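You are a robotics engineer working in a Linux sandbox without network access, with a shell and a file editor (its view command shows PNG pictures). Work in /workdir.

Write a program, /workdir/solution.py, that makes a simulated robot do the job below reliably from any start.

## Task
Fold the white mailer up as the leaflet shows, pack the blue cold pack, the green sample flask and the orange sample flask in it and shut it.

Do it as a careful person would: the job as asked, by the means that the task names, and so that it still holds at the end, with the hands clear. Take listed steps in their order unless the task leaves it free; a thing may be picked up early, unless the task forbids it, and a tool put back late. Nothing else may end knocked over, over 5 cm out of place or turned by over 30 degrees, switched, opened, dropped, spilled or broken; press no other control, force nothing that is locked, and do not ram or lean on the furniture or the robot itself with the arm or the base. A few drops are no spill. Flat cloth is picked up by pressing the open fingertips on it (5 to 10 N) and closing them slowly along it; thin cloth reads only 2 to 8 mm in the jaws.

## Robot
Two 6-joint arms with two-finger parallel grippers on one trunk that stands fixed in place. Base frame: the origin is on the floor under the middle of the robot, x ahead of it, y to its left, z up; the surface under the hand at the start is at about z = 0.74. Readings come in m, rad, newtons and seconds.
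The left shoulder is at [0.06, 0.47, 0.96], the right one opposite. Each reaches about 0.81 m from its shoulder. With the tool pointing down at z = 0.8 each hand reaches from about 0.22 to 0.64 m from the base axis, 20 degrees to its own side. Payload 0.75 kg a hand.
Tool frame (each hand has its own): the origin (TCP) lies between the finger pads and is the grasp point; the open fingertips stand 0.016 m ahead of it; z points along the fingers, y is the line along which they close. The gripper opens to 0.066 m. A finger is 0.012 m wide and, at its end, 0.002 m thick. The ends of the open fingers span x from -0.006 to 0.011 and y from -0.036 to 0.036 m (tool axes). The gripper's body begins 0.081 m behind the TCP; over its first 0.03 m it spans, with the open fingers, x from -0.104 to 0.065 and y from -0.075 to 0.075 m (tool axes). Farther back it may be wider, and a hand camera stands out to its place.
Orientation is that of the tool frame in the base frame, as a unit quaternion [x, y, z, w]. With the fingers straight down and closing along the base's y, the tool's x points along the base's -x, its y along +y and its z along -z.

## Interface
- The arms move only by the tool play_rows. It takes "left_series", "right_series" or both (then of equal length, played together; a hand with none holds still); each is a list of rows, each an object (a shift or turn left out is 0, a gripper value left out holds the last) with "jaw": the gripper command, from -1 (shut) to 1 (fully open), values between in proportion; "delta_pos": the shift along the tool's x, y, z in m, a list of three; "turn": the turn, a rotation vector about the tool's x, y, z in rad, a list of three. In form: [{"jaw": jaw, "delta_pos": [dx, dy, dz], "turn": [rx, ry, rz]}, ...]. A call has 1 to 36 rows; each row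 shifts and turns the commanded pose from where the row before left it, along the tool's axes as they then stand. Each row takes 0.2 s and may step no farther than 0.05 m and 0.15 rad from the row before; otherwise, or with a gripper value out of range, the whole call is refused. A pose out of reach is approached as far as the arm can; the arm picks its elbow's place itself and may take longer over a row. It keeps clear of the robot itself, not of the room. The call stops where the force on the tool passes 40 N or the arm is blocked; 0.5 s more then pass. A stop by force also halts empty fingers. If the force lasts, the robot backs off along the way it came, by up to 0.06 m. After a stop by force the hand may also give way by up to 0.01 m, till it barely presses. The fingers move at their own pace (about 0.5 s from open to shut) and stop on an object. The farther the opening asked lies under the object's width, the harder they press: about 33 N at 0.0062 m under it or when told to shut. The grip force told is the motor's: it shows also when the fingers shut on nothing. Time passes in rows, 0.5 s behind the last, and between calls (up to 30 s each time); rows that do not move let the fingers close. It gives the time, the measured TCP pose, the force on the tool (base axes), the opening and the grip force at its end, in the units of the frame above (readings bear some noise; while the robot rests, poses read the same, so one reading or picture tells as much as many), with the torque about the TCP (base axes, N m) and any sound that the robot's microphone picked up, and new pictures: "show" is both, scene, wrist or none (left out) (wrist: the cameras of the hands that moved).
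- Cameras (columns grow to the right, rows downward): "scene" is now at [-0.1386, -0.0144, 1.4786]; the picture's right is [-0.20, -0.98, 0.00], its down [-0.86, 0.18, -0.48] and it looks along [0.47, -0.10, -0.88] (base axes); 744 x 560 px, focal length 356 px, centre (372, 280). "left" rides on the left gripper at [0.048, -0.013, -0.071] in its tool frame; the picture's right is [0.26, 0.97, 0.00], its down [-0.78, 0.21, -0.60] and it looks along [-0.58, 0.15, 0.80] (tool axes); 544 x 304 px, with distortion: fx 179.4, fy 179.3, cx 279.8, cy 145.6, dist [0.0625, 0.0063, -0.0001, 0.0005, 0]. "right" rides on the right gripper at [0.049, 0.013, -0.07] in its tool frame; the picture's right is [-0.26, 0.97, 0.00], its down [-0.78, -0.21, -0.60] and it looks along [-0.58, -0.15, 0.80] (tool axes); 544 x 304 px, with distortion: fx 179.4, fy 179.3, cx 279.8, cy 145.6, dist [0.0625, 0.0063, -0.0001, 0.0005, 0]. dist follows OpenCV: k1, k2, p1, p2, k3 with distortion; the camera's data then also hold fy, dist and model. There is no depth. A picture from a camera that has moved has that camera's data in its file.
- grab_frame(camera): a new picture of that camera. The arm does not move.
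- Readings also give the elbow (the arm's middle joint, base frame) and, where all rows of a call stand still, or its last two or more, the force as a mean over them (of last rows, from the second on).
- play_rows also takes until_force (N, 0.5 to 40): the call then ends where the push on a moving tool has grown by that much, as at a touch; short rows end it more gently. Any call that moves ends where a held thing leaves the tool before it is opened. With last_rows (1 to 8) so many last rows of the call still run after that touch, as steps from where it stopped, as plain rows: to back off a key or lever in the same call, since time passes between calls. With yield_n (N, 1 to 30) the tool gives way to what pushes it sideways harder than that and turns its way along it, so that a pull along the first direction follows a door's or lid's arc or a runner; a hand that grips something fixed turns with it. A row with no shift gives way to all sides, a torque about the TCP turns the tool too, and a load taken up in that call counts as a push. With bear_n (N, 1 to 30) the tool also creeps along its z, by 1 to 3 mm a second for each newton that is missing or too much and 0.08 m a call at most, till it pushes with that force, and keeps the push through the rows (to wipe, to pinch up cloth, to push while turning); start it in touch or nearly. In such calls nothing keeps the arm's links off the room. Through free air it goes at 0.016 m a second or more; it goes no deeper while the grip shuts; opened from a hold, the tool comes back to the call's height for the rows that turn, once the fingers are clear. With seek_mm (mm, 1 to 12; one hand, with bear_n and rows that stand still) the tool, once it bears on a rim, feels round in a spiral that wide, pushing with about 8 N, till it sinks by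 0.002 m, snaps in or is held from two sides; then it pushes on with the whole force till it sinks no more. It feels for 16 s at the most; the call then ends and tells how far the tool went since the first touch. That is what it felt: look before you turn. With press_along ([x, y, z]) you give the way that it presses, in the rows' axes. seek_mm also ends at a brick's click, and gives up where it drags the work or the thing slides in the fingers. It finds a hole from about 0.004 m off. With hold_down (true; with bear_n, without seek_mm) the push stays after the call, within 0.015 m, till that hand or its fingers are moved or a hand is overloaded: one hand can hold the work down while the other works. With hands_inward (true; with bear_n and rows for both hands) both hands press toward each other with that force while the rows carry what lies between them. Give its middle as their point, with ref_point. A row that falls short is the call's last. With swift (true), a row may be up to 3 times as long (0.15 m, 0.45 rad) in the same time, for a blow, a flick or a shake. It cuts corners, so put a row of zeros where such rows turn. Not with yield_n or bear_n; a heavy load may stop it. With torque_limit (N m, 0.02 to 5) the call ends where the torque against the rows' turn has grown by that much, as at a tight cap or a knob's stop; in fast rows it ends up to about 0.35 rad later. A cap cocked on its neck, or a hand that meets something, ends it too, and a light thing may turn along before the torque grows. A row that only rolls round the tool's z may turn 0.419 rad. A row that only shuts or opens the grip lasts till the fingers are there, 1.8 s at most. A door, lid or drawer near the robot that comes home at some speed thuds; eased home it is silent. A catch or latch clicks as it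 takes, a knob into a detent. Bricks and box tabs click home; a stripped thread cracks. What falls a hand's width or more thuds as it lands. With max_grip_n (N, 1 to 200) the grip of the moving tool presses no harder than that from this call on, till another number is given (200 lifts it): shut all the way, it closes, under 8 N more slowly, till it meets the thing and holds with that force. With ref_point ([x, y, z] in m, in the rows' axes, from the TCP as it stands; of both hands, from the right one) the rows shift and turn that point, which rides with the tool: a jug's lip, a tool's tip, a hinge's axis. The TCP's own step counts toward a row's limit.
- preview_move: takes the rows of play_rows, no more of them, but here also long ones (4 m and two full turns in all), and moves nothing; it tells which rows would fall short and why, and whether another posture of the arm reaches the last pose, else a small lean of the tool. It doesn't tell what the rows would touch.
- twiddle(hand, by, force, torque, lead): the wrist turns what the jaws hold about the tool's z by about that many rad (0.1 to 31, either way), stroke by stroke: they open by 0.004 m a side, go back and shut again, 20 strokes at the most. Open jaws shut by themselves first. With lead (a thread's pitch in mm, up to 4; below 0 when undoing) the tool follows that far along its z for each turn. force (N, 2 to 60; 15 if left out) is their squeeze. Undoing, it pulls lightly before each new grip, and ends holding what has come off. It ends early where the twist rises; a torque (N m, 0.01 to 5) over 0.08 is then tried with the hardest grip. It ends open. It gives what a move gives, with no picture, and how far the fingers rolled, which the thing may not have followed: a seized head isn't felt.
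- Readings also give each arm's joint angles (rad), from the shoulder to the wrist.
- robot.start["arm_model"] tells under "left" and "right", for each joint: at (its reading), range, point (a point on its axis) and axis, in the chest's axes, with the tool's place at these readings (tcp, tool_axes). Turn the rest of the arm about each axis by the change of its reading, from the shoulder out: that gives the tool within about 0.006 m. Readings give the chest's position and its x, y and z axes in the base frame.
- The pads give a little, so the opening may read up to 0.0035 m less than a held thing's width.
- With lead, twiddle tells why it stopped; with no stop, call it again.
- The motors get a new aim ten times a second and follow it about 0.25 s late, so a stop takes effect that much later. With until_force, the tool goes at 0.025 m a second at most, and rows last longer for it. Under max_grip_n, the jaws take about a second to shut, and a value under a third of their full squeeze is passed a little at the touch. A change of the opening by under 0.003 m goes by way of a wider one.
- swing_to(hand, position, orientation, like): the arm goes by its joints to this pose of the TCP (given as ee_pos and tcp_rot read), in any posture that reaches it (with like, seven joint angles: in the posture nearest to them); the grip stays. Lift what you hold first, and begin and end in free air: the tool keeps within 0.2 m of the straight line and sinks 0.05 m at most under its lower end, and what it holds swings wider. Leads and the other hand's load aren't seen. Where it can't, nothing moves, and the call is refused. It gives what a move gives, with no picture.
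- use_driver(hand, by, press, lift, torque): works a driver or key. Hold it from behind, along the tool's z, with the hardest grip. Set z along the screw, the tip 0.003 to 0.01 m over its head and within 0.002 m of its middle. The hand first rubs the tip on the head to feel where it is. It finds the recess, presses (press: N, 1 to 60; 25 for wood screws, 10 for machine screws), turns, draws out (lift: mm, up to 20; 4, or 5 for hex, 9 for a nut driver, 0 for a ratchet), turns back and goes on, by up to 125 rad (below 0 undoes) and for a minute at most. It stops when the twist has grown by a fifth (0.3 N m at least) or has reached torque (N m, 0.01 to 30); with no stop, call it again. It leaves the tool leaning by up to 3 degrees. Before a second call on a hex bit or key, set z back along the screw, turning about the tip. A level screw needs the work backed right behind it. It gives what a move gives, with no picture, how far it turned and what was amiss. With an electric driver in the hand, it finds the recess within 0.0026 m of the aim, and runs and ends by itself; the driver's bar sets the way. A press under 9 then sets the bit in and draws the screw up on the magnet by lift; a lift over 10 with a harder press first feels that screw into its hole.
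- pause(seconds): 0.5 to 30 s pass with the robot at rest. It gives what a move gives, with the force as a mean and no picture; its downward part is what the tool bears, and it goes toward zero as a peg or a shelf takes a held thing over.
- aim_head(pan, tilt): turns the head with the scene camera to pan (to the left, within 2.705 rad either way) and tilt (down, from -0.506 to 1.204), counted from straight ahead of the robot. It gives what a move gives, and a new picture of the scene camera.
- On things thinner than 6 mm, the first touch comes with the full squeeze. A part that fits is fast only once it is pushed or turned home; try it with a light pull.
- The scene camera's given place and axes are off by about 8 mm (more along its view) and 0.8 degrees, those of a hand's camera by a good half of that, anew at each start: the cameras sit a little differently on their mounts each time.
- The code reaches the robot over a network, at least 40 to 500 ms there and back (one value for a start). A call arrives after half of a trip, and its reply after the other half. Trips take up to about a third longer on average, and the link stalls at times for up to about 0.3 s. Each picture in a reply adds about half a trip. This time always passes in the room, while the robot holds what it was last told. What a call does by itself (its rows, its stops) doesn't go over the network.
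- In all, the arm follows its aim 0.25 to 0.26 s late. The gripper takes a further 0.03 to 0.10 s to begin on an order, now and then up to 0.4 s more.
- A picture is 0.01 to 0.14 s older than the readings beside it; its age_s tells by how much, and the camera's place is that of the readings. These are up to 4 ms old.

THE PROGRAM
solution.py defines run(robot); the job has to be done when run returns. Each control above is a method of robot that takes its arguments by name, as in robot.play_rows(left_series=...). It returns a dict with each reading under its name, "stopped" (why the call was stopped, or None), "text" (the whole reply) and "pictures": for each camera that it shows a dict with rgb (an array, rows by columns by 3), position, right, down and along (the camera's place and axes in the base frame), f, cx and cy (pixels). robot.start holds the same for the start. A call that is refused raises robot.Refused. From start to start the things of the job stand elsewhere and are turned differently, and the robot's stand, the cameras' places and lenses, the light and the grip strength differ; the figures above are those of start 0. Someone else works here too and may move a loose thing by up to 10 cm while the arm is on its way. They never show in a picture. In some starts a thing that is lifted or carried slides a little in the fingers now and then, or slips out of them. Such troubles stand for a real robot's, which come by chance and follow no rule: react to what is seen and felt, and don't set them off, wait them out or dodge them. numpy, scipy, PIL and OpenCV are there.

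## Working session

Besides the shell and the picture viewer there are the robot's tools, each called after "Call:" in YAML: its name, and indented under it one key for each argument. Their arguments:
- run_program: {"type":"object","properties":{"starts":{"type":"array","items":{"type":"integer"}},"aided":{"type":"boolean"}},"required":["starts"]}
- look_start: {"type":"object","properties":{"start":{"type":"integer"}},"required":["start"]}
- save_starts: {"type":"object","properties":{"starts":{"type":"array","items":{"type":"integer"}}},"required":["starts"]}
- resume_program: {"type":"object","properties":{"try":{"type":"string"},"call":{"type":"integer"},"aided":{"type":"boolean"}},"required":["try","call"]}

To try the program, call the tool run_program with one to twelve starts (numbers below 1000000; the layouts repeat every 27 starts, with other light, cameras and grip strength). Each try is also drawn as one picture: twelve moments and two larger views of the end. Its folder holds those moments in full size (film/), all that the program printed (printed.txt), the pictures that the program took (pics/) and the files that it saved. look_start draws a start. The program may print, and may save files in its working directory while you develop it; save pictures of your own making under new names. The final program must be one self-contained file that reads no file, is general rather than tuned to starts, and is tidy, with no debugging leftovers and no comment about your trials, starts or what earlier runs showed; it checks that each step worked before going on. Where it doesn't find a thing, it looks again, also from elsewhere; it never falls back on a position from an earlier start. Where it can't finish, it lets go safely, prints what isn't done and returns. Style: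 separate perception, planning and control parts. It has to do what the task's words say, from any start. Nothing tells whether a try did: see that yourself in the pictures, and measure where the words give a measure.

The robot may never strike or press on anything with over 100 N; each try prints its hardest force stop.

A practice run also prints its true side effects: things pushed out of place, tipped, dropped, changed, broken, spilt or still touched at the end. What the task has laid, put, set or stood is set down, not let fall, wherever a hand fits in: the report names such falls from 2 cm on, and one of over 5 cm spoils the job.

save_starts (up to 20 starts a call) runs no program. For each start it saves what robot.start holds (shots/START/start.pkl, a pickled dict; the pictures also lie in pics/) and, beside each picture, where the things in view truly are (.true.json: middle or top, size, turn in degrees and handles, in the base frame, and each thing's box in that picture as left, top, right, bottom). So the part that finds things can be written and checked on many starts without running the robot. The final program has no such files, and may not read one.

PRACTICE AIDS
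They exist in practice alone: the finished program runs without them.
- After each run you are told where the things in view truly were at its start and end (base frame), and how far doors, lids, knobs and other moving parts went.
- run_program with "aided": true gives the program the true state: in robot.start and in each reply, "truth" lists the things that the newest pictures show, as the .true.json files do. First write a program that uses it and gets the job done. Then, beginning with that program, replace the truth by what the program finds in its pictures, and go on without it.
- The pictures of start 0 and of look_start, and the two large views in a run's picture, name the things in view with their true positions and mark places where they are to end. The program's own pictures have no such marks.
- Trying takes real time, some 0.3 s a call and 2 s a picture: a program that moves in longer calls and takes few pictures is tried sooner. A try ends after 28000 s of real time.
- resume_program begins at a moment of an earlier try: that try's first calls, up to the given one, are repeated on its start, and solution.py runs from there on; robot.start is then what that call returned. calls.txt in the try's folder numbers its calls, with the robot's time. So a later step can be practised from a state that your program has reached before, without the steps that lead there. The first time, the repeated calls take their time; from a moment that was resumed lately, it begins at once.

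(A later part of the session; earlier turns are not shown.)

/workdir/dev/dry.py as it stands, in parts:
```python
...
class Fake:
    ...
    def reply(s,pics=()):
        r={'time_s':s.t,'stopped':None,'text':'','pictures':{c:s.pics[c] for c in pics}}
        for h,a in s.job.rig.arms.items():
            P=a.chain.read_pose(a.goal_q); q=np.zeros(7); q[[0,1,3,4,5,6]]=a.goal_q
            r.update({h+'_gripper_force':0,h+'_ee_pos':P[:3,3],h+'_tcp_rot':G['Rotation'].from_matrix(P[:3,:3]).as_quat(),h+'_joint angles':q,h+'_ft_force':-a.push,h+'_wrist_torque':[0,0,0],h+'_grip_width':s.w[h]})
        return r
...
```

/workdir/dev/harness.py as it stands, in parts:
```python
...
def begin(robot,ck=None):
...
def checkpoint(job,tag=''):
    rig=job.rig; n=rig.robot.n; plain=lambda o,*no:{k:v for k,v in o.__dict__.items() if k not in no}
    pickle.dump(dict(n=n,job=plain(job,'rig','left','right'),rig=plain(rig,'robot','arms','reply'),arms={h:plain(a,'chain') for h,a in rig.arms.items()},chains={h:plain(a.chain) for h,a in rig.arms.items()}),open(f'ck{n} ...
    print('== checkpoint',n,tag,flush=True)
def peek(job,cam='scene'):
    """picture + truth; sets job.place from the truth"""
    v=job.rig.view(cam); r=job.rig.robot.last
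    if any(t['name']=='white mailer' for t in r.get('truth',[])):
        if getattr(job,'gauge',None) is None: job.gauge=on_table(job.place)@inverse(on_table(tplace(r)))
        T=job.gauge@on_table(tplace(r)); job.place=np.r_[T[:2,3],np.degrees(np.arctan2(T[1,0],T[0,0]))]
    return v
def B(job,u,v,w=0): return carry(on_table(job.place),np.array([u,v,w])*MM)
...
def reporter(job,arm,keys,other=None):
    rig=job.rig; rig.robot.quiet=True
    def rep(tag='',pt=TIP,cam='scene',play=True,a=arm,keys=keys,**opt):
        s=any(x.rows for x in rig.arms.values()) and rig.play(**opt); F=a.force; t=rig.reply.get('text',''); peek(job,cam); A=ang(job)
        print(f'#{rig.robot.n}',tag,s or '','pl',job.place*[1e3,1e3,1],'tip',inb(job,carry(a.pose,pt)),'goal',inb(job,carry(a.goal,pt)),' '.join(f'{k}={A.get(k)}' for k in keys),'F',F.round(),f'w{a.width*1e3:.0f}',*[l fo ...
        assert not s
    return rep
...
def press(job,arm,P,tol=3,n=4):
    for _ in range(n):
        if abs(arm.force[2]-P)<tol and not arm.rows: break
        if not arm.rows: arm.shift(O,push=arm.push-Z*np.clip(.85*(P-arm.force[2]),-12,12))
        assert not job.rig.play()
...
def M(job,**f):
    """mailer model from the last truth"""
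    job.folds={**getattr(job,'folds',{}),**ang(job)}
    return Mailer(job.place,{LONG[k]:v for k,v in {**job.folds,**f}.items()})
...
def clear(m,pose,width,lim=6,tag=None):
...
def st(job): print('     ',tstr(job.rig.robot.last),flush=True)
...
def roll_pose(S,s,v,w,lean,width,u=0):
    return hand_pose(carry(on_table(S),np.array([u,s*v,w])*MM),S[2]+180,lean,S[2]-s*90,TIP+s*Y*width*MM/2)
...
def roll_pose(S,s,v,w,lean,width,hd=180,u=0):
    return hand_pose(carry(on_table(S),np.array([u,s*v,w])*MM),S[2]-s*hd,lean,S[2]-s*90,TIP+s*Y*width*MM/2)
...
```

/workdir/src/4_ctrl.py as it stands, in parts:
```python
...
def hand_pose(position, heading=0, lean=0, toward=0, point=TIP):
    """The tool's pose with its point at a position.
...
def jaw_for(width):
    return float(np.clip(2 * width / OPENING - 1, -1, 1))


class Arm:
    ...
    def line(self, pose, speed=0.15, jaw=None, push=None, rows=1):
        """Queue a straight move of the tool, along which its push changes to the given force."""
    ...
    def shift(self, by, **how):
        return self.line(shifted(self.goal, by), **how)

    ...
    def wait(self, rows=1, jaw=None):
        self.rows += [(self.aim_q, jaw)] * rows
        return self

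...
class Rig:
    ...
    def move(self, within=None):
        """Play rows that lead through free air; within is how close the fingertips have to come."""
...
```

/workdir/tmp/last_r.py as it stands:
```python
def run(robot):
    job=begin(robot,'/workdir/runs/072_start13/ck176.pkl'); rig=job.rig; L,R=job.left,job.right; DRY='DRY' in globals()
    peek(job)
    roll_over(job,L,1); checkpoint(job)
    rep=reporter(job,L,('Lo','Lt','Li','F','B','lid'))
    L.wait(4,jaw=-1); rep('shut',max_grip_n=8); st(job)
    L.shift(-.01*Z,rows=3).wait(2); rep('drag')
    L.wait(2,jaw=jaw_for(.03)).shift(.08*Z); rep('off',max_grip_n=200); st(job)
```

```bash
cd /workdir; cat src/2_percept.py src/5_plan.py src/6_job.py; cat dev/mk.sh dev/l.sh dev/dry.py dev/design.py dev/off.py
```

```text
# ----------------------------------------------------------------------------------------
# Perception
# ----------------------------------------------------------------------------------------

def told_pose(picture):
    axes = np.stack([picture["right"], picture["down"], picture["along"]], 1)
    return frame(picture["position"], Rotation.from_matrix(axes).as_matrix())


class View:
    """A picture together with the pose of the camera that took it."""

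    def __init__(self, picture, pose):
        self.picture, self.pose = picture, pose
        self.rgb = picture["rgb"].astype(np.float32)
        self.pale = cv2.GaussianBlur(self.rgb.min(2), (0, 0), 0.7)

    def project(self, points, pose=None):
        picture = self.picture
        seen = carry(inverse(self.pose if pose is None else pose), points)
        depth = np.maximum(seen[..., 2], 1e-3)
        x, y = seen[..., 0] / depth, seen[..., 1] / depth
        k1, k2, p1, p2 = picture.get("dist", np.zeros(5))[:4]
        r2 = np.minimum(x * x + y * y, 9)
        gain = 1 + k1 * r2 + k2 * r2 * r2
        column = x * gain + 2 * p1 * x * y + p2 * (r2 + 2 * x * x)
        row = y * gain + p1 * (r2 + 2 * y * y) + 2 * p2 * x * y
        return np.stack([picture["cx"] + picture["f"] * column - 0.5,
                         picture["cy"] + picture.get("fy", picture["f"]) * row - 0.5], -1)

    def from_above(self, xs, ys, height):
        """The picture laid on a level plane, with rows along xs and columns along ys."""
        grid = np.stack(np.meshgrid(xs, ys, [height], indexing="ij"), -1)[:, :, 0]
        pixels = self.project(grid).astype(np.float32)
        return cv2.remap(self.rgb, pixels[..., 0], pixels[..., 1], cv2.INTER_LINEAR)


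def sample(image, pixels):
    return ndimage.map_coordinates(image, [pixels[..., 1], pixels[..., 0]], order=1, cval=np.nan)


def best_offsets(strength, offsets, reach):
    """Per row of edge strengths, the offset of the best edge near the middle and its strength."""
    best = np.clip(np.argmax(strength * np.exp(-0.5 * (offsets / reach) ** 2), 1), 1, len(offsets) - 2)
    before, at, after = (strength[np.arange(len(best)), best + i] for i in (-1, 0, 1))
    bend = before - 2 * at + after
    fine = np.clip(0.5 * (before - after) / np.where(bend < 0, bend, -np.inf), -1, 1)
    return offsets[best] + fine * (offsets[1] - offsets[0]), at


def fit_edges(project, state, spread, measure, reaches):
    """Fit a state so that the points project(state) fall on edges, in searches that narrow.

    measure(state, reach) gives the edges' pixels, their normals and which of them were found.
    Returns the state, what the edges tell about it (an inverse covariance) and how many fit.
    """
    prior, start = np.diag(1 / np.square(spread)), state
    for reach in reaches:
        edges, normals, found = measure(state, reach)
        scale = max(0.5, reach / 5)
        for _ in range(3):
            pixels = project(state)
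            miss = ((edges - pixels) * normals).sum(1)
            slopes = np.stack([((project(state + step) - pixels) * normals).sum(1) / step.sum()
                               for step in np.diag(spread) * 1e-3], 1)
            weight = found / (scale ** 2 + miss ** 2) / 4
            knowledge = slopes.T @ (weight[:, None] * slopes)
            state = state + np.linalg.solve(knowledge + prior, slopes.T @ (weight * miss) - prior @ (state - start))
    return state, knowledge, int((found & (abs(miss) < 1)).sum())


def image_normals(view, points, tangents, outward, pose=None):
    """The pixels of points on edges, and the edges' normals in the picture on the outward side."""
    pixels = view.project(points, pose)
    along = unit(view.project(points + MM * tangents, pose) - pixels + 1e-9)
    normals = np.stack([along[:, 1], -along[:, 0]], 1)
    side = ((view.project(points + MM * outward, pose) - pixels) * normals).sum(1)
    return pixels, normals * np.where(side < 0, -1, 1)[:, None]


# The corners of a finger in the tool's frame, with y counted from its pad.
FINGER_OUTLINE = [((0.0174, 0.0205, -0.025), (0.0088, 0.0024, 0.017), 14, X),
                  ((0.0088, 0.0001, 0.017), (-0.0009, 0.0001, 0.0169), 6, Z),
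                  ((-0.0009, 0.0001, 0.0169), (-0.0194, 0.0052, -0.035), 14, -X)]
OPENING = 0.066


def find_mount(picture, told):
    """A hand camera's true pose in the tool's frame, from where it sees the open fingers."""
    points, tangents, signs = [], [], []
    for side in (1, -1):
        for start, end, count, _ in FINGER_OUTLINE:
            start, end = (np.add(corner, OPENING / 2 * Y) * [1, side, 1] for corner in (start, end))
            shares = np.linspace(0.08, 0.94, count) if count > 6 else np.linspace(0.2, 0.8, count)
            points += [start + share * (end - start) for share in shares]
            tangents += [unit(end - start)] * count
            signs += [side] * count
    points, tangents, signs = np.array(points), np.array(tangents), np.array(signs)
    view = View(picture, told)

    def outline(step):
        pixels = view.project(points, nudged(told, step))
        along = unit(view.project(points + MM * tangents, nudged(told, step)) - pixels)
        return pixels, np.stack([-along[:, 1], along[:, 0]], 1) * signs[:, None]

    def measure(step, reach):
        pixels, normals = outline(step)
        offsets = np.arange(-reach - 1, reach + 1.1, 0.5)
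        line = sample(sharp, pixels[:, None] + offsets[:, None] * normals[:, None])
        offset, strength = best_offsets(np.nan_to_num(line[:, 4:] - line[:, :-4]), offsets[2:-2], np.inf)
        return pixels + offset[:, None] * normals, normals, strength > 15

    sharp = cv2.GaussianBlur(view.rgb[..., 1], (0, 0), 0.7)
    soft = np.log(cv2.GaussianBlur(view.rgb[..., 1], (0, 0), 1.5) + 15)
    steps = np.arange(-0.016, 0.0161, 0.0016)
    shifts = np.stack(np.meshgrid(steps, steps, steps), -1).reshape(-1, 3)
    pixels, normals = view.project(points - shifts[:, None]), outline(np.zeros(6))[1]
    contrast = np.nan_to_num(sample(soft, pixels + 3 * normals) - sample(soft, pixels - 3 * normals))
    score = np.minimum(contrast, 0.5).mean(1) - np.square(shifts / 0.087).sum(1)
    step = np.r_[shifts[np.argmax(score)], 0, 0, 0]
    step = fit_edges(lambda step: view.project(points, nudged(told, step)), step,
                     [0.01] * 3 + [0.01] * 3, measure, (6, 4, 3, 2))[0]
    return nudged(told, step)


def spot_blank(view):
    """The flat blank's rough place (x, y, yaw) and how well it matches, from a view of the table."""
    cell = 4 * MM
    xs, ys = np.arange(-0.2, 0.9, cell), np.arange(-0.8, 0.6, cell)
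    top = view.from_above(xs, ys, TABLE + CARD)
    pale, bright = top.min(2), top.max(2)
    work = np.ix_((xs > 0.22) & (xs < 0.64), abs(ys + 0.15) < 0.4)
    white = np.percentile(pale[work], 90)
    card = (pale > 0.68 * white) & (pale > 0.75 * bright)
    evidence = np.where(card, 1, np.where(bright > 0.4 * white, -1, 0)).astype(np.float32)
    half, best = 88, (-np.inf, None)
    for yaw in range(-60, 61, 3):
        corners = flat_polygon() @ turn(Z, yaw)[:2, :2].T / cell + half
        inside = cv2.fillPoly(np.zeros((2 * half + 1,) * 2, np.float32), [np.int32(corners[:, ::-1].round())], 1)
        pattern = 2 * inside - cv2.dilate(inside, np.ones((13, 13)))
        score = cv2.matchTemplate(evidence, pattern, cv2.TM_CCORR) / abs(pattern).sum()
        row, column = np.unravel_index(score.argmax(), score.shape)
        if score[row, column] > best[0]:
            best = score[row, column], np.array([xs[row + half], ys[column + half], yaw])
    return best[1], best[0]


def sight_on_blank(view, place, reaches):
    """The camera's pose as the flat blank's outline shows it: pose, inverse covariance, edge count."""
    points, outward = flat_edges()
    points, outward = carry(on_table(place), points), outward @ turn(Z, place[2]).T
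    white, bright = np.percentile(view.pale, 97), view.rgb.max(2)

    def measure(step, reach):
        pixels, normals = image_normals(view, points, np.cross(outward, Z), outward, nudged(view.pose, step))
        offsets = np.arange(-reach - 3, reach + 3.1, 0.5)
        lines = pixels[:, None] + offsets[:, None] * normals[:, None]
        pale = sample(view.pale, lines)
        card_on_table = (pale[:, :-12] > 0.55 * white) & (sample(bright, lines)[:, 12:] > 0.36 * white)
        drop = np.nan_to_num((pale[:, 4:-8] - pale[:, 8:-4]) * card_on_table)
        offset, strength = best_offsets(drop, offsets[6:-6], reach)
        return pixels + offset[:, None] * normals, normals, strength > 0.1 * white

    step, knowledge, count = fit_edges(lambda step: view.project(points, nudged(view.pose, step)), np.zeros(6),
                                       [0.008] * 3 + [0.05] * 3, measure, reaches)
    return nudged(view.pose, step), knowledge, count


class Survey:
    """Finds both arms' errors, the scene camera's pose and the blank's place from sights on the blank."""

    def __init__(self, chains, mounts, scene_pose, place):
        self.chains, self.mounts, self.told_scene, self.first_place = chains, mounts, scene_pose, place
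        self.place, self.scene_pose, self.sights = place, scene_pose, []
        arm = Chain.ERROR_SPREAD
        self.spread = np.r_[0.05, 0.05, 10, [0.008] * 3, [0.014] * 3, arm, arm]
        self.state = np.zeros(len(self.spread))

    def add(self, camera, q, pose, knowledge):
        """Take in a camera's pose that was sighted with the blank at its present estimate."""
        play = np.zeros(6) if camera == "scene" else np.square([0.9 * MM] * 3 + [0.004] * 3)
        covariance = np.linalg.inv(knowledge + np.eye(6)) + np.diag(play)
        weights = np.linalg.cholesky(np.linalg.inv(covariance)).T
        self.sights.append((camera, q, inverse(on_table(self.place)) @ pose, weights))
        self.state = optimize.least_squares(self.misses, self.state, loss="soft_l1", f_scale=2).x
        self.place, self.scene_pose, errors = self._unpack(self.state)
        for hand in HANDS:
            self.chains[hand].error = errors[hand]

    def _unpack(self, state):
        values = state * self.spread
        errors = dict(zip(HANDS, np.split(values[9:], 2)))
        return self.first_place + values[:3], nudged(self.told_scene, values[3:9]), errors

    def misses(self, state):
        place, scene_pose, errors = self._unpack(state)
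        misses = [state]
        for camera, q, relative, weights in self.sights:
            pose = scene_pose
            if camera != "scene":
                pose = self.chains[camera].true_pose(q, errors[camera]) @ self.mounts[camera]
            misses.append(weights @ gap(on_table(place) @ relative, pose))
        return np.concatenate(misses)


# ----------------------------------------------------------------------------------------
# Planning
# ----------------------------------------------------------------------------------------

REST = {"left": hand_pose([0.32, 0.20, 0.96], -30), "right": hand_pose([0.36, -0.45, 0.95], 10)}

# Poses from which the hands' cameras see the flat blank in widely different postures.
SURVEY_POSES = {
    "left": [hand_pose([0.33, -0.13, 0.86], 0, 40, -30), hand_pose([0.33, -0.02, 0.84], -20, 30, -100),
             hand_pose([0.38, 0.00, 0.87], -90), hand_pose([0.41, 0.03, 0.87], 180, 35, -20),
             hand_pose([0.50, -0.04, 0.85], 180, 30, -80)],
    "right": [hand_pose([0.42, -0.28, 0.85], -130, 35, 60), hand_pose([0.41, -0.38, 0.86], 20, 20, 80),
              hand_pose([0.32, -0.12, 0.86], 50, 10, -100), hand_pose([0.40, -0.36, 0.84], 110, 15, -60),
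              hand_pose([0.50, -0.20, 0.86], 170, 5, 30)]}


# ----------------------------------------------------------------------------------------
# The job
# ----------------------------------------------------------------------------------------

class Job:
    def __init__(self, robot):
        self.rig = Rig(robot)
        self.left, self.right = (self.rig.arms[hand] for hand in HANDS)
        self.place = None

    def rest(self, *arms):
        for arm in arms:
            arm.swing(REST[arm.hand])
        self.rig.move()

    def survey(self):
        """Find the flat blank, and true up the arms and the scene camera against it."""
        rig = self.rig
        self.rest(self.left, self.right)
        view = rig.view("scene")
        place, match = spot_blank(view)
        survey = Survey({hand: arm.chain for hand, arm in rig.arms.items()}, rig.mounts, view.pose, place)
        survey.add("scene", None, *sight_on_blank(view, place, (6, 4, 3, 2, 2))[:2])
        for arm in (self.left, self.right):
            for pose in SURVEY_POSES[arm.hand]:
                arm.swing(pose).wait()
                rig.move()
                pose, knowledge, count = sight_on_blank(rig.view(arm.hand), survey.place, (25, 25, 16, 16, 10, 6, 4, 3, 3))
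                print(arm.hand, count, gap(arm.pose @ rig.mounts[arm.hand], pose) * [1e3, 1e3, 1e3, 57, 57, 57])
                if count > 70:
                    survey.add(arm.hand, arm.q, pose, knowledge)
            self.rest(arm)
        self.place, rig.scene_pose = survey.place, survey.scene_pose
        print(survey.place*[1e3,1e3,1], survey.misses(survey.state)[39:].reshape(-1,6), [a.chain.error*1e3 for a in rig.arms.values()])
cat > tmp/last_r.py
cat src/[0-9]_*.py dev/harness.py dev/steps.py tmp/last_r.py > solution.py
n=$(ls -d runs/* | tail -1 | sed 's/runs.//;s/_.*//'); cat dev/steps.py tmp/last_r.py > tmp/hist/after_$n.py
[ "$1" = n ] || python3 dev/dry.py
cat $(ls -d /workdir/runs/* | tail -1)/log.txt
"""kinematic dry run of solution.py from a checkpoint: catches errors and unreachable poses"""
import sys,os,traceback,pickle,re,numpy as np
os.makedirs('/workdir/tmp/dry',exist_ok=True); os.chdir('/workdir/tmp/dry')
src=open('/workdir/solution.py').read(); G={'__name__':'sol','DRY':True}; exec(compile(src,'solution.py','exec'),G)
out=sys.stdout
class Fake:
    class Refused(Exception): pass
    def __init__(s): s.start={}; s.q=None; s.t=0; s.w={'left':.066,'right':.066}; s.pics=pickle.load(open('/workdir/shots/13/start.pkl','rb'))['pictures']
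    def reply(s,pics=()):
        r={'time_s':s.t,'stopped':None,'text':'','pictures':{c:s.pics[c] for c in pics}}
        for h,a in s.job.rig.arms.items():
            P=a.chain.read_pose(a.goal_q); q=np.zeros(7); q[[0,1,3,4,5,6]]=a.goal_q
            r.update({h+'_gripper_force':0,h+'_ee_pos':P[:3,3],h+'_tcp_rot':G['Rotation'].from_matrix(P[:3,:3]).as_quat(),h+'_joint angles':q,h+'_ft_force':-a.push,h+'_wrist_torque':[0,0,0],h+'_grip_width':s.w[h]})
        return r
    def play_rows(s,**k):
        for h in ('left','right'):
            for r in k.get(h+'_series',[]):
                if 'jaw' in r: s.w[h]=.06 if k.get('max_grip_n',200)<20 else (r['jaw']+1)*.033
        s.t+=.2*len(k.get('left_series') or k['right_series'])+.7; return s.reply()
    def pause(s,seconds): s.t+=seconds; return s.reply()
    def grab_frame(s,camera): return {'pictures':{camera:s.pics[camera]},'text':''}
_step=G['Arm']._step
def step(a,q,jaw=None):
    lim=min((q-a.chain.limits[:,0]).min(),(a.chain.limits[:,1]-q).min())
    if abs(q[4])<.28 or lim<.08: print('  ! singular/limit',a.hand,'call',f.job.rig.robot.n+1,q.round(2).tolist(),file=out)
    _step(a,q,jaw)
G['Arm']._step=step
f=Fake(); b=G['begin']
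def begin(robot,ck=None):
    f.job=b(robot,ck); return f.job
G['begin']=begin
try: G['run'](f); print('dry ok, sim s',round(f.t),file=out)
except Exception: print(''.join(traceback.format_exc().splitlines(True)[-7:]),file=out)
"""offline design of hand orientations"""
exec(open('/workdir/dev/off.py').read())
from scipy.spatial import cKDTree
np.set_printoptions(precision=2)
def _f2():
    P=[]
    for d in np.r_[0,6,12,np.arange(20,90,9.)]:
        h=min(5+22*d/67,27); c=4*max(0,1-d/67); t=min(2.4+25.6*d/62,28)
        P.append(np.array([[c+i*h,j*t,17-d] for i in (-1,0,1) for j in (0,1)])*MM)
    return np.vstack(P)
F2=_f2(); BODY2={'rail':_box((-23,23),(-75,75),(89,117),14),'cube':_box((40,63),(-25,25),(87,107),14),'mount':_box((-120,-23),(-25,25),(107,152),16),'wrist':_box((-32,32),(-32,32),(117,240),22)}
def cloud2(pose,width):
    f=F2+Y*max(width,0)/2; return {k:carry(pose,p) for k,p in {'f':np.vstack([f,f*[1,-1,1]]),**BODY2}.items()}
DEEP=np.tile(17-F2[:,2]*1e3,2)
def arm_cloud(hand,pose,width,q=None):
    c=CH[hand]; q=c.posture(pose) if q is None else q; P=[*cloud2(pose,width).values()]
    if q is not None:
        pts=c.links(q)[2]; line=np.linspace(pts[4],pts[2],12); P+= [line+d*.03 for d in (X,-X,Y,-Y,Z,-Z)]
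    return np.vstack(P)
def obstacles(p):
    """distance of points to the plate, the wall, the leaflet, the tank and the nozzle"""
    return {'plate':np.maximum(p[:,0]-.167,p[:,2]-.83).min(),'wall':(p[:,1]+.57).min(),'tank':np.maximum(np.hypot(p[:,0]-.515,p[:,1]-.245)-.085,p[:,2]-.825).min(),
            'nozzle':np.maximum(np.hypot(p[:,0]-.31,p[:,1]-.2)-.075,p[:,2]-.79).min(),'leaflet':np.maximum(.65-p[:,0],p[:,2]-1.05).min()}
def margins(hand,pose,m,width,q0,touch=(),other=None,ignore=()):
    """name -> (value, wanted)"""
    c=CH[hand]; q,miss=c.joints(pose,q0); out={'miss':(-miss*3e3,0),'q5':(abs(q[4])*60,22),'q3':(q[2]*60,30),'lim':(min((q-c.limits[:,0])[[0,1,3,4,5]].min(),(c.limits[:,1]-q).min())*60,12)}
    C=cloud2(pose,width); allp=np.vstack(list(C.values())); cut=np.cumsum([len(v) for v in C.values()])[:-1]
    for name in PANELS:
        if name in ignore: continue
        d=m.distance(name,allp)*1e3
        for part,dd in zip(C,np.split(d,cut)):
            if part=='f':
                if name in touch: out[f'f/{name}']=((dd-.05*DEEP)[DEEP>15].min()*2,0)
                else: out[f'f/{name}']=(dd.min(),4)
            else: out[f'{part}/{name}']=(dd.min(),14)
    body=allp[cut[0]:]; out['table']=((body[:,2].min()-TABLE)*1e3,28); out['f/table']=(((C['f'][:,2]-TABLE)*1e3-.1*DEEP)[DEEP>15].min(),0)
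    for k,v in obstacles(allp).items(): out[k]=(v*1e3,20)
    if other is not None: out['other']=(other.query(arm_cloud(hand,pose,width,q))[0].min()*1e3,28)
    return out,q
def ori(x): return x[0],np.hypot(x[1],x[2]),np.degrees(np.arctan2(x[2],x[1]))
def bad(out,slack=.5): return '; '.join(f'{k} {v:.0f}' for k,(v,w) in out.items() if v<w-slack)
def design(hand,stages,guess,stay=.03,smooth=.06,other=None,fix=()):
    """stages: dicts with p (point in the mailer's frame, mm), m, width, touch, point; guess: (heading, lean, toward) each"""
    other=None if other is None else cKDTree(other); prev=None; q=None; res=[]
    for st_,g in zip(stages,guess):
        m=st_['m']; x0=np.array([g[0],g[1]*cs(g[2])[0],g[1]*cs(g[2])[1]],float); oth=cKDTree(st_['other']) if 'other' in st_ else other
        def pose(x): h,l,t=ori(x); return hand_pose(m.point(*st_['p']),h+m.place[2],l,t+m.place[2],st_.get('point',TIP))
        if q is None or st_.get('fresh'):
            q=CH[hand].posture(pose(x0))
            if q is None: q=(sols(hand,pose(x0)) or [np.array([0,.4,1.3,0,1.4,0])])[0]
        ev=lambda x: margins(hand,pose(x),m,st_.get('width',0),q,st_.get('touch',()),oth,st_.get('ignore',()))
        def r(x): return np.r_[[max(w-v,0) for v,w in ev(x)[0].values()],stay*(x-x0)*[.5,1,1],smooth*(x-(x0 if prev is None else prev))*[.5,1,1]]
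        x=x0 if stay>9 else optimize.least_squares(r,x0,diff_step=None,x_scale=5,max_nfev=25,jac=lambda x:np.stack([(r(x+d)-r(x-d))/2 for d in np.eye(3)],1)).x
        out,q=ev(x); prev=x; res.append(pose(x)); print(st_.get('tag',''),np.round(st_['p']),np.round(ori(x)),'q',q,bad(out),flush=True)
    return res
def check(hand,poses,ms,width=0,touch=(),other=None,q=None):
    other=None if other is None else cKDTree(other)
    for i,(p,m) in enumerate(zip(poses,ms)):
        if q is None: q=CH[hand].posture(p)
        if q is None: q=(sols(hand,p) or [np.array([0,.4,1.3,0,1.4,0])])[0]
        out,q=margins(hand,p,m,width[i] if np.ndim(width) else width,q,touch,other); print(i,'q',q,bad(out))
def MF(S,**f): return Mailer(S,{LONG[k]:v for k,v in f.items()})
def ear_point(s,wall,t,r=43,w=27,off=5):
    c,n=cs(t); return wall*(59-r*n+off*c),s*(90+r*c+off*n),w
"""offline access to the code with a checkpoint's calibration"""
import sys,pickle,numpy as np,glob
src=''.join(open(f).read() for f in sorted(glob.glob('/workdir/src/[0-9]_*.py')))+open('/workdir/dev/harness.py').read()+open('/workdir/dev/steps.py').read()
exec(compile(src,'all','exec'),globals())
d=pickle.load(open('/workdir/runs/053_start13/ck85.pkl','rb')); CH={}
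for h in HANDS: CH[h]=Chain.__new__(Chain); CH[h].__dict__.update(d['chains'][h])
def sols(h,pose):
    c=CH[h]; out=[]; reach=pose[:3,3]-.2*pose[:3,2]-c.shoulder; hd=np.arctan2(reach[1],reach[0])*c.axes[0][2]
    for r4 in (-1.5,0,1.5):
        for p in (-1,1):
            for r6 in (-2,0,2):
                q,m=c.joints(pose,np.array([hd,.4,1.3,r4,p,r6]))
                if m<.001 and q[2]>0 and not any(abs(q-o).max()<.05 for o in out): out.append(q)
    return out
```

```bash
cd /workdir; sh dev/l.sh | cut -c1-220; ls runs/077_start13 runs/077_start13/pics | head -60
```

```text
#177 t0 grab scene base [0.311, -0.127, 0.741] yaw -1 tilt 0 | F=91 B=87 LFe=87 LBe=85 Lo=52 Lt=3 Li=23 Ro=1 Lw=11 
#179 (94, 88)  pl [ 316.6 -125.5   -1.4] tip [-9.  95.5 90.8] goal [-10.   93.8  88. ] Lo=87.4 Lt=2.8 Li=23.2 F=90.6 B=86.6 F [-5. 10.  1.] w30
   clear  f+/left inner -1
#181 (80, 87)  pl [ 316.6 -125.7   -1.4] tip [-8.9 85.4 88.5] goal [-10.  80.  87.] Lo=90.4 Lt=14.5 Li=34.8 F=90.6 B=86.6 F [-7. 15.  4.] w33
   clear  f+/left inner -1
#183 (72, 80)  pl [ 317.4 -126.    -1.7] tip [-7.9 76.3 84.5] goal [-11.2  72.2  80. ] Lo=90.3 Lt=40.9 Li=35.5 F=90.5 B=None F [-6. 14.  4.] w36
   clear  f+/left inner -1
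#185 (62, 68)  pl [ 317.4 -125.9   -1.6] tip [-7.4 63.1 73.9] goal [-11.   62.1  68. ] Lo=90.3 Lt=65.9 Li=37.2 F=90.5 B=86.5 F [-5. 11.  4.] w42
   clear  f+/left inner -1
#187 (50, 44)  pl [ 317.4 -125.9   -1.6] tip [-10.3  50.1  48.2] goal [-11.   50.1  44. ] Lo=88.3 Lt=92.1 Li=36.6 F=90.5 B=86.5 F [-6. 12.  3.] w50
   clear  f+/left inner -1
#189 (54, 20)  pl [ 317.4 -125.9   -1.6] tip [-12.2  52.3  24.9] goal [-11.   54.1  20. ] Lo=89.0 Lt=97.8 Li=49.3 F=90.5 B=86.5 F [-6. 14.  3.] w46
   clear  f+/left inner -1
== checkpoint 189 
#191 (68, 26)  pl [ 317.4 -125.9   -1.6] tip [-13.9  66.3  24.1] goal [-11.1  68.1  26. ] Lo=90.1 Lt=98.7 Li=62.2 F=90.5 B=86.5 F [  6. -20.  -5.] w29
   clear  f+/left inner -0
#193 (78, 34)  pl [ 316.4 -124.9   -1.2] tip [-14.2  75.   27.1] goal [-9.5 77.2 34. ] Lo=89.5 Lt=72.8 Li=100.7 F=90.4 B=86.5 F [  6. -16.  -7.] w18
   clear  f-/left outer -1; f-/left top 0
#194 t256 play L1 tip [306.8 -34.3  31.9] err [-2.1  0.1 -8.1] 0.2d F [  4. -10.   0.] w 12.1 je [  4  11   8  -1 -16   3] lag [ -9 -21  -2  -1  18  -7] stopped in row 1 (left hand): the held thing left the tool; the com
#197 (85, 40)  pl [ 315.4 -122.5   -0.5] tip [-11.4  84.7  32.8] goal [-7.4 82.  40. ] Lo=89.9 Lt=69.2 Li=109.7 F=90.4 B=86.5 F [-2. -1. -6.] w13
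   clear  f+/left inner -0
== checkpoint 197 
#199 shut  pl [ 315.2 -121.9   -0.3] tip [-11.4  89.8  33.6] goal [-6.7 87.4 40. ] Lo=90.0 Lt=70.3 Li=109.8 F=90.4 B=86.5 lid=None F [ 2. -5. -2.] w9
      base [0.31, -0.124, 0.742] yaw 0 tilt 0 | F=90 B=86 LFe=90 LBe=90 Lo=90 Lt=70 Li=110 Ro=0 Lw=11
#201 drag  pl [ 315.4 -122.3   -0.6] tip [-10.9  89.4  33.4] goal [-7.5 87.8 30. ] Lo=90.3 Lt=70.2 Li=109.8 F=90.2 B=86.5 lid=None F [-2.  2. 11.] w9
#203 off  pl [ 315.4 -122.2   -0.6] tip [ -9.   88.9 104.2] goal [ -7.4  87.7 110. ] Lo=89.9 Lt=69.4 Li=109.2 F=90.2 B=None lid=-4.7 F [-0.  0. -4.] w29
      base [0.31, -0.124, 0.741] yaw -1 tilt 0 | F=90 LFe=90 LBe=90 Lo=90 Lt=69 Li=109 Ro=0 lid=-5 Lw=11
runs/077_start13:
calls.txt
ck189.pkl
ck197.pkl
film
film.png
log.txt
pics
printed.txt
shot177_scene.pkl
shot179_scene.pkl
shot181_scene.pkl
shot183_scene.pkl
shot185_scene.pkl
shot187_scene.pkl
shot189_scene.pkl
shot191_scene.pkl
shot193_scene.pkl
shot197_scene.pkl
shot199_scene.pkl
shot201_scene.pkl
shot203_scene.pkl
solution.py

runs/077_start13/pics:
214_scene.json
214_scene.png
215_scene.json
215_scene.png
217_scene.json
217_scene.png
219_scene.json
219_scene.png
221_scene.json
221_scene.png
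223_scene.json
223_scene.png
225_scene.json
225_scene.png
227_scene.json
227_scene.png
229_scene.json
229_scene.png
231_scene.json
231_scene.png
235_scene.json
235_scene.png
237_scene.json
237_scene.png
239_scene.json
239_scene.png
241_scene.json
241_scene.png
```

View /workdir/runs/077_start13/film.png

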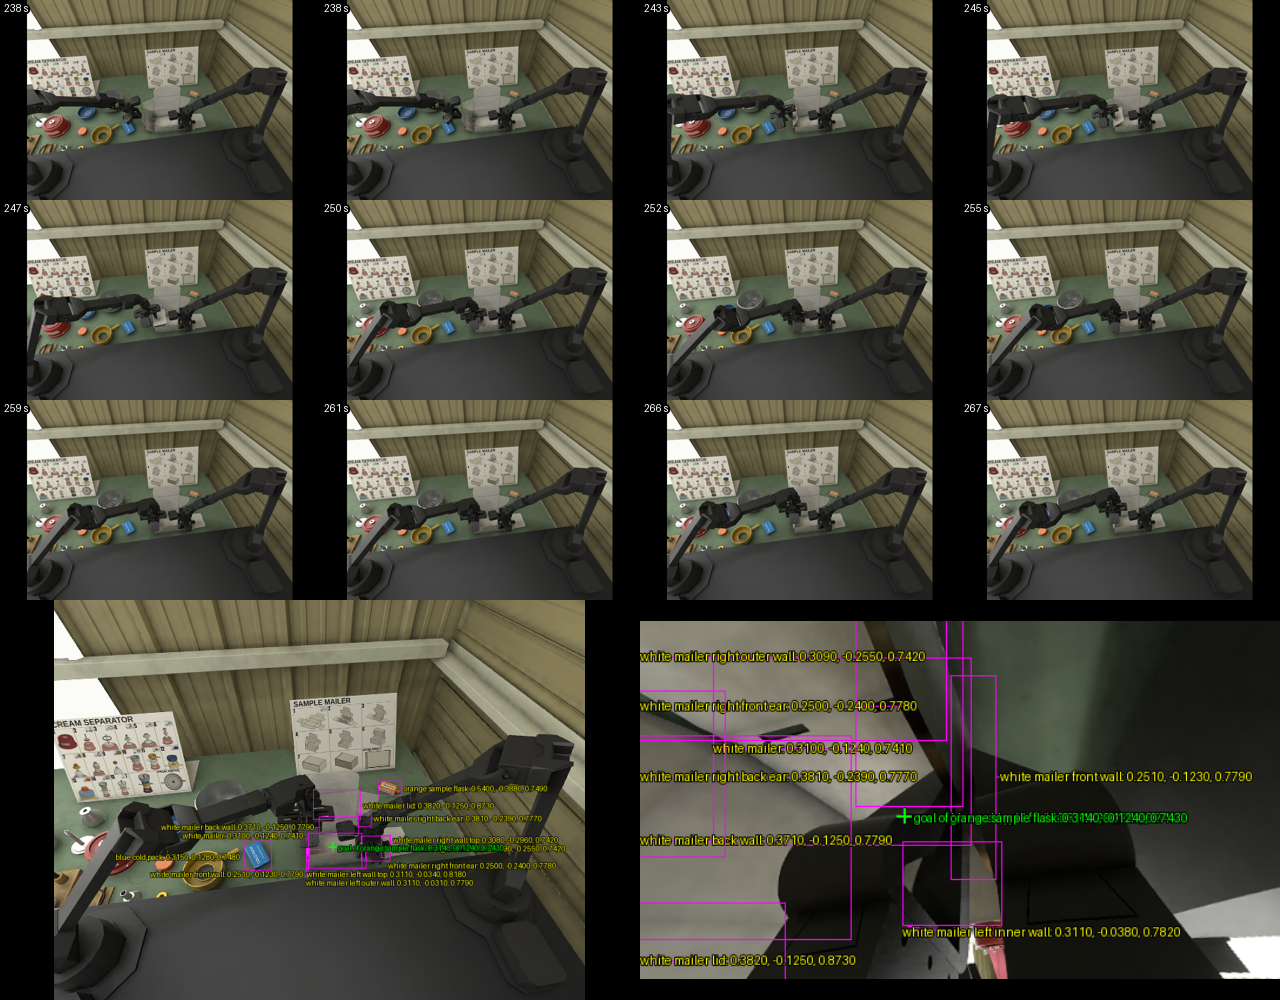

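View /workdir/tmp/leaf.png

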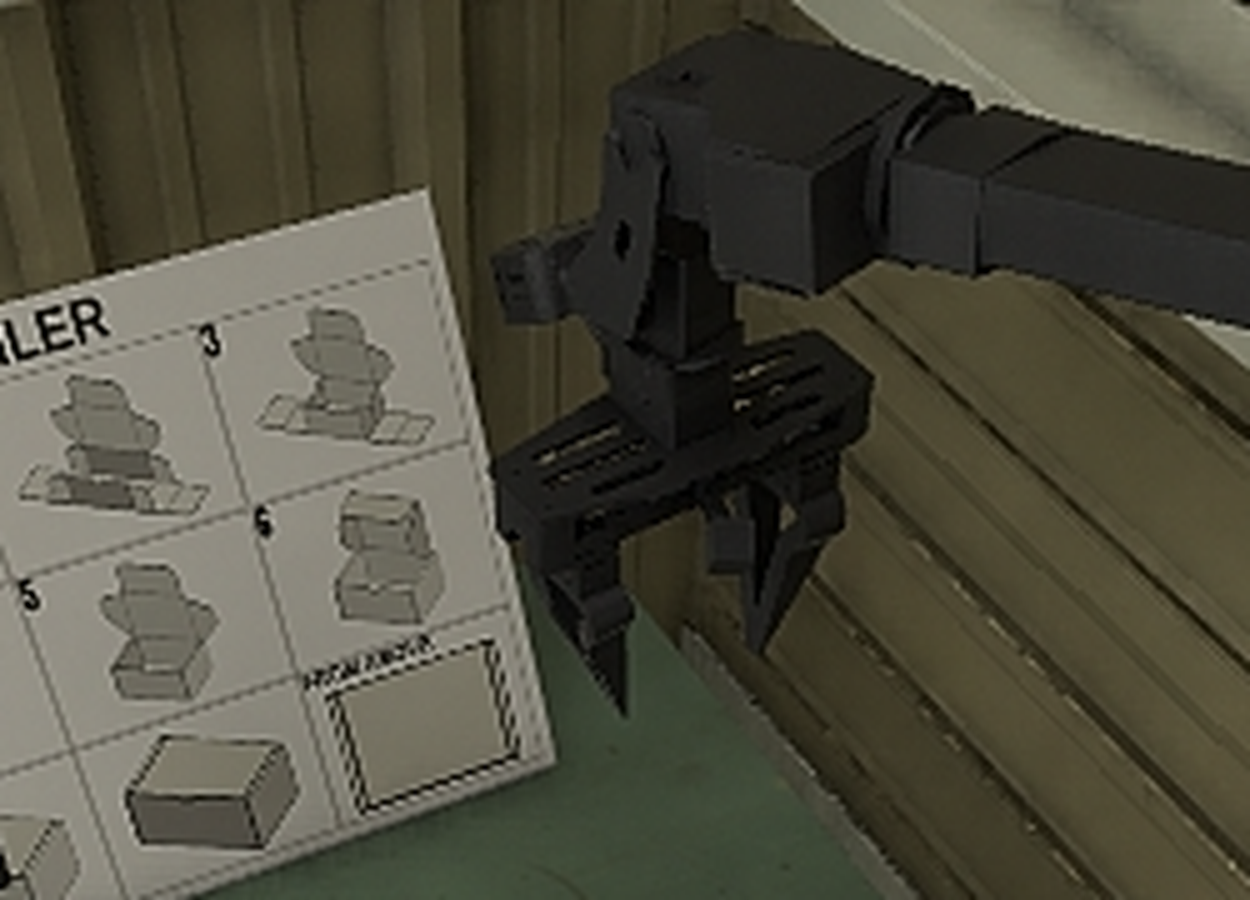

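```bash
cd /workdir; cat > tmp/r.py <<'E'
def run(robot):
    job=begin(robot,'/workdir/runs/077_start13/ck197.pkl'); rig=job.rig; L,R=job.left,job.right; DRY='DRY' in globals()
    peek(job); pl=job.place.copy()
    rep=reporter(job,L,('Lo','Lt','Li','F','B','lid'))
    L.wait(2,jaw=jaw_for(.025)).shift(.07*Z); rep('off',max_grip_n=200); st(job)
    at=lambda u,v,w,lean=10: roll_pose(pl,1,v,w,lean,0,180,u)
    L.line(at(-5,89,100),jaw=-1).line(at(-5,89,86),.05); rig.move(within=.002); rep('above')
    L.line(at(-5,89,78),.03); rep('touch')
    for P in (6,12,18,24):
        press(job,L,P); print(rig.reply['text'][-300:]); rep(P)
    L.shift(O,push=O).shift(.03*Z); rep('off'); st(job)
    L.line(hand_pose(B(job,0,40,70),pl[2]+90,10,pl[2]+90),jaw=1); rep('look',cam='left')
E
sh dev/mk.sh < tmp/r.py
```

```text
  ! singular/limit left call 215 [1.11, 1.15, 0.36, 0.07, 1.7, -2.97]
         ~~~~~~~~^^^
  File "solution.py", line 1220, in run
    L.line(hand_pose(B(job,0,40,70),pl[2]+90,10,pl[2]+90),jaw=1); rep('look',cam='left')
    ~~~~~~^^^^^^^^^^^^^^^^^^^^^^^^^^^^^^^^^^^^^^^^^^^^^^^^^^^^^^
  File "solution.py", line 570, in line
    raise Trouble(f"the {self.hand} hand cannot reach {pose[:3, 3].round(3)}")
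sol.Trouble: the left hand cannot reach [ 0.3 -0.1  0.8]
```

Call:
resume_program:
  try: "077_start13"
  call: 197
  aided: true

```text
start 13: the program crashed; ended at 274 s after 18 calls; force stops 0; side effects: sample box front is still touched; picture: runs/078_start13/film.png
truly, at the start (base frame, m): white mailer middle [0.295, -0.243, 0.741], turned -92.0 degrees; blue cold pack middle [0.355, 0.093, 0.748], turned 11.0 degrees; white mailer inside top [0.299, -0.243, 0.743], turned -92.0 degrees; green sample flask middle [0.508, -0.024, 0.749], turned -65.0 degrees; orange sample flask middle [0.545, -0.453, 0.749], turned -124.0 degrees; white mailer right back ear middle [0.386, -0.362, 0.741], turned to 0.0 degrees (shut 90.0, open 0.0); white mailer right lid wing middle [0.482, -0.359, 0.741], turned to 0.0 degrees (shut 90.0, open 0.0); white mailer left inner wall middle [0.303, -0.031, 0.741], turned to 0.0 degrees (shut 90.0, open 0.0); white mailer left wall top middle [0.301, -0.071, 0.741], turned to 0.0 degrees (shut 90.0, open 0.0); white mailer left outer wall middle [0.3, -0.112, 0.741], turned to -0.0 degrees (shut 90.0, open 0.0); white mailer right wall top middle [0.289, -0.414, 0.741], turned to 0.0 degrees (shut 90.0, open 0.0); white mailer right outer wall middle [0.291, -0.374, 0.741], turned to -0.0 degrees (shut 90.0, open 0.0); white mailer right inner wall middle [0.288, -0.455, 0.741], turned to 0.0 degrees (shut 90.0, open 0.0); white mailer back wall middle [0.392, -0.246, 0.741], turned to -0.0 degrees (shut 90.0, open 0.0); white mailer lid middle [0.487, -0.249, 0.741], turned to -0.0 degrees (shut 90.0, open 0.0); white mailer left front ear middle [0.204, -0.123, 0.741], turned to -0.0 degrees (shut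 90.0, open 0.0)
truly, at the end (base frame, m): white mailer middle [0.31, -0.124, 0.741], turned -90.0 degrees; blue cold pack middle [0.315, 0.128, 0.748], turned 24.0 degrees; white mailer inside top [0.314, -0.124, 0.743], turned -90.0 degrees; green sample flask middle [0.509, -0.021, 0.749], turned -63.0 degrees; orange sample flask middle [0.54, -0.388, 0.749], turned -125.0 degrees; white mailer left wall top middle [0.31, -0.034, 0.818], turned to 69.4 degrees (shut 90.0, open 0.0); white mailer right front ear middle [0.25, -0.24, 0.778], turned to 0.3 degrees (shut 90.0, open 0.0); white mailer front wall middle [0.251, -0.124, 0.779], turned to 90.4 degrees (shut 90.0, open 0.0); white mailer left lid wing middle [0.377, -0.015, 0.874], turned to 11.0 degrees (shut 90.0, open 0.0); white mailer left inner wall middle [0.31, -0.038, 0.782], turned to 109.3 degrees (shut 90.0, open 0.0); white mailer left outer wall middle [0.31, -0.031, 0.779], turned to 89.9 degrees (shut 90.0, open 0.0); white mailer right outer wall middle [0.309, -0.255, 0.742], turned to 0.5 degrees (shut 90.0, open 0.0); white mailer lid middle [0.382, -0.125, 0.873], turned to -4.7 degrees (shut 90.0, open 0.0); white mailer right wall top middle [0.308, -0.296, 0.742], turned to 0.2 degrees (shut 90.0, open 0.0); white mailer back wall middle [0.371, -0.124, 0.779], turned to 86.5 degrees (shut 90.0, open 0.0); white mailer right back ear middle [0.381, -0.238, 0.777], turned to -25.5 degrees (shut 90.0, open 0.0)
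truly, parts that move: white mailer right back ear turns from 90 (shut) to 0 (open) degrees: 0 at the start, -25.5 to 0 on the way, -25.5 at the end; white mailer right lid wing turns from 90 (shut) to 0 (open) degrees: 0 at the start, 0 to 0 on the way, 0 at the end; white mailer left inner wall turns from 90 (shut) to 0 (open) degrees: 0 at the start, 0 to 109.7 on the way, 109.3 at the end; white mailer left wall top turns from 90 (shut) to 0 (open) degrees: 0 at the start, 0 to 98.7 on the way, 69.4 at the end; white mailer left outer wall turns from 90 (shut) to 0 (open) degrees: -0 at the start, -0 to 90.4 on the way, 89.9 at the end; white mailer right wall top turns from 90 (shut) to 0 (open) degrees: 0 at the start, 0 to 0.2 on the way, 0.2 at the end; white mailer right outer wall turns from 90 (shut) to 0 (open) degrees: -0 at the start, -0 to 0.6 on the way, 0.5 at the end; white mailer right inner wall turns from 90 (shut) to 0 (open) degrees: 0 at the start, 0 to 0 on the way, 0 at the end
Traceback (most recent call last):
  File "solution.py", line 1220, in run
    L.line(hand_pose(B(job,0,40,70),pl[2]+90,10,pl[2]+90),jaw=1); rep('look',cam='left')
    ~~~~~~^^^^^^^^^^^^^^^^^^^^^^^^^^^^^^^^^^^^^^^^^^^^^^^^^^^^^^
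  File "solution.py", line 570, in line
    raise Trouble(f"the {self.hand} hand cannot reach {pose[:3, 3].round(3)}")
<run_path>.Trouble: the left hand cannot reach [ 0.3 -0.1  0.8]
```

```bash
cd /workdir; sh dev/l.sh | cut -c1-220
```

```text
#198 t0 grab scene base [0.31, -0.124, 0.741] yaw 0 tilt 0 | F=90 B=86 LFe=90 LBe=90 Lo=90 Lt=69 Li=110 Ro=0 Lw=11 
#200 off  pl [ 315.2 -122.3   -0.2] tip [ -8.8  89.7 104.2] goal [ -6.6  87.9 110. ] Lo=89.9 Lt=69.2 Li=109.7 F=90.4 B=None lid=-4.7 F [-1. -0. -6.] w25
      base [0.31, -0.124, 0.741] yaw 0 tilt 0 | F=90 LFe=90 LBe=90 Lo=90 Lt=69 Li=110 Ro=0 lid=-5 Lw=11
#202 above  pl [ 315.2 -122.3   -0.2] tip [-5.2 89.9 85.5] goal [-4.3 88.9 86. ] Lo=89.9 Lt=69.2 Li=109.6 F=90.4 B=None lid=-4.7 F [ 1. -4.  3.] w0
#204 touch  pl [ 315.2 -122.3   -0.1] tip [-3.9 89.6 79.3] goal [-4.2 88.8 78. ] Lo=89.9 Lt=69.3 Li=109.6 F=90.4 B=86.5 lid=-4.7 F [ 0. -1.  3.] w0
s: [0.84, 0.291, 0.0, 2.288, 0.52, 0.447, -1.244]
right_elbow: [0.1535, -0.3625, 1.2304]
left joints allow a turn about the tool's z of: [0.873, -5.061]
chest position: [0.0001, 0.0002, 0.96]
chest axes: [[1.0, 0.0, 0.0001], [0.0, 1.0, -0.0001], [-0.0001, 0.0001, 1.0]]
head pan, tilt: [-0.15, 0.855]
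#206 6  pl [ 315.2 -122.3   -0.1] tip [-3.9 90.  78. ] goal [-4.2 88.8 78. ] Lo=89.9 Lt=69.3 Li=109.5 F=90.4 B=86.5 lid=-4.7 F [-2.  3.  4.] w0
gles: [0.84, 0.291, 0.0, 2.288, 0.52, 0.447, -1.244]
right_elbow: [0.1535, -0.3625, 1.2304]
left joints allow a turn about the tool's z of: [0.873, -5.061]
chest position: [0.0, 0.0002, 0.96]
chest axes: [[1.0, 0.0, 0.0002], [0.0, 1.0, -0.0001], [-0.0002, 0.0001, 1.0]]
head pan, tilt: [-0.15, 0.855]
#208 12  pl [ 315.2 -122.3   -0.1] tip [-3.7 90.9 77.7] goal [-4.2 88.8 78. ] Lo=89.9 Lt=69.5 Li=109.4 F=90.4 B=86.5 lid=-4.7 F [ 1. -2. 10.] w0
oint angles: [0.84, 0.291, 0.0, 2.288, 0.52, 0.447, -1.244]
right_elbow: [0.1535, -0.3625, 1.2304]
left joints allow a turn about the tool's z of: [0.873, -5.061]
chest position: [0.0, 0.0001, 0.96]
chest axes: [[1.0, 0.0, 0.0003], [0.0, 1.0, 0.0], [-0.0003, 0.0, 1.0]]
head pan, tilt: [-0.15, 0.855]
#210 18  pl [ 315.2 -122.3   -0.1] tip [-3.6 91.  77.6] goal [-4.2 88.8 78. ] Lo=89.9 Lt=69.5 Li=109.2 F=90.4 B=86.5 lid=-4.7 F [-3.  1. 17.] w0
 angles: [0.84, 0.291, 0.0, 2.288, 0.52, 0.445, -1.244]
right_elbow: [0.1535, -0.3625, 1.2304]
left joints allow a turn about the tool's z of: [0.873, -5.061]
chest position: [-0.0001, 0.0001, 0.96]
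chest axes: [[1.0, 0.0, 0.0003], [0.0, 1.0, 0.0], [-0.0003, 0.0, 1.0]]
head pan, tilt: [-0.15, 0.855]
#213 24  pl [ 315.2 -122.3   -0.1] tip [-3.5 91.1 77.6] goal [-4.2 88.8 78. ] Lo=89.8 Lt=69.7 Li=109.1 F=90.3 B=86.5 lid=-4.7 F [  3. -10.  26.] w0
#215 off  pl [ 315.2 -122.3   -0.2] tip [ -4.5  90.9 103.8] goal [ -4.3  88.9 108. ] Lo=89.9 Lt=69.4 Li=109.3 F=90.4 B=None lid=-4.7 F [-0.  1. -5.] w0
      base [0.31, -0.124, 0.741] yaw 0 tilt 0 | F=90 LFe=90 LBe=90 Lo=90 Lt=69 Li=109 Ro=0 lid=-5 Lw=11
```

```bash
cd /workdir; grep -n "#194" runs/077_start13/log.txt; grep -il "click" runs/*/log.txt; tail -30 runs/077_start13/calls.txt | cut -c1-260; cat runs/077_start13/pics/241_scene.json | head -30
```

```text
19:#194 t256 play L1 tip [306.8 -34.3  31.9] err [-2.1  0.1 -8.1] 0.2d F [  4. -10.   0.] w 12.1 je [  4  11   8  -1 -16   3] lag [ -9 -21  -2  -1  18  -7] stopped in row 1 (left hand): the held thing left the tool; the commanded pose is now the measured one
174 236.6 s grab_frame
175 238.1 s play_rows
176 238.3 s grab_frame
177 238.7 s grab_frame
178 242.9 s play_rows
179 243.2 s grab_frame
180 244.5 s play_rows
181 244.8 s grab_frame
182 246.5 s play_rows
183 246.7 s grab_frame
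184 248.1 s play_rows
185 248.3 s grab_frame
186 249.8 s play_rows
187 250.2 s grab_frame
188 251.6 s play_rows
189 251.9 s grab_frame
190 253.1 s play_rows
191 253.3 s grab_frame
192 254.4 s play_rows
193 254.7 s grab_frame
194 256.5 s play_rows
195 257.6 s play_rows
196 258.7 s play_rows
197 259.0 s grab_frame
198 260.9 s play_rows
199 261.1 s grab_frame
200 263.0 s play_rows
201 263.2 s grab_frame
202 266.1 s play_rows
203 266.4 s grab_frame
{"position": [-0.1233, -0.0126, 1.4955], "right": [-0.1501, -0.9887, 0.0001], "down": [-0.7461, 0.1132, -0.6561], "along": [0.6486, -0.0985, -0.7547], "f": 367.0, "cx": 372.0, "cy": 280.0, "age_s": 0.025}
```

```bash
cd /workdir; cat > tmp/r.py <<'E'
def run(robot):
    job=begin(robot,'/workdir/runs/077_start13/ck197.pkl'); rig=job.rig; L,R=job.left,job.right; DRY='DRY' in globals()
    peek(job); pl=job.place.copy()
    rep=reporter(job,L,('Lo','Lt','Li','F','B','lid'))
    L.wait(2,jaw=jaw_for(.025)).shift(.07*Z); rep('off',max_grip_n=200); st(job)
    at=lambda u,v,w,lean=10: roll_pose(pl,1,v,w,lean,0,180,u)
    L.line(at(-10,50,100,0),jaw=-1).line(at(-10,50,15,0)); rep('look',cam='left'); clear(M(job),L.pose,0,8,tag='')
    L.line(at(-10,72,10,0)); rep('look',cam='left')
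    checkpoint(job)
    L.line(at(-10,82,10,0),.03); rep('touch')
    for P in (5,10,15):
        L.shift(O,push=P*Y).wait(2); rep(P); print(rig.reply.keys() if P==5 else '')
    L.shift(O,push=O).line(at(-10,60,15,0)); rep('look',cam='left'); peek(job); st(job)
E
sh dev/mk.sh < tmp/r.py
```

```text
  ! singular/limit left call 201 [1.15, 1.15, 0.6, 0.02, 1.4, -2.02]
dry ok, sim s 11
```

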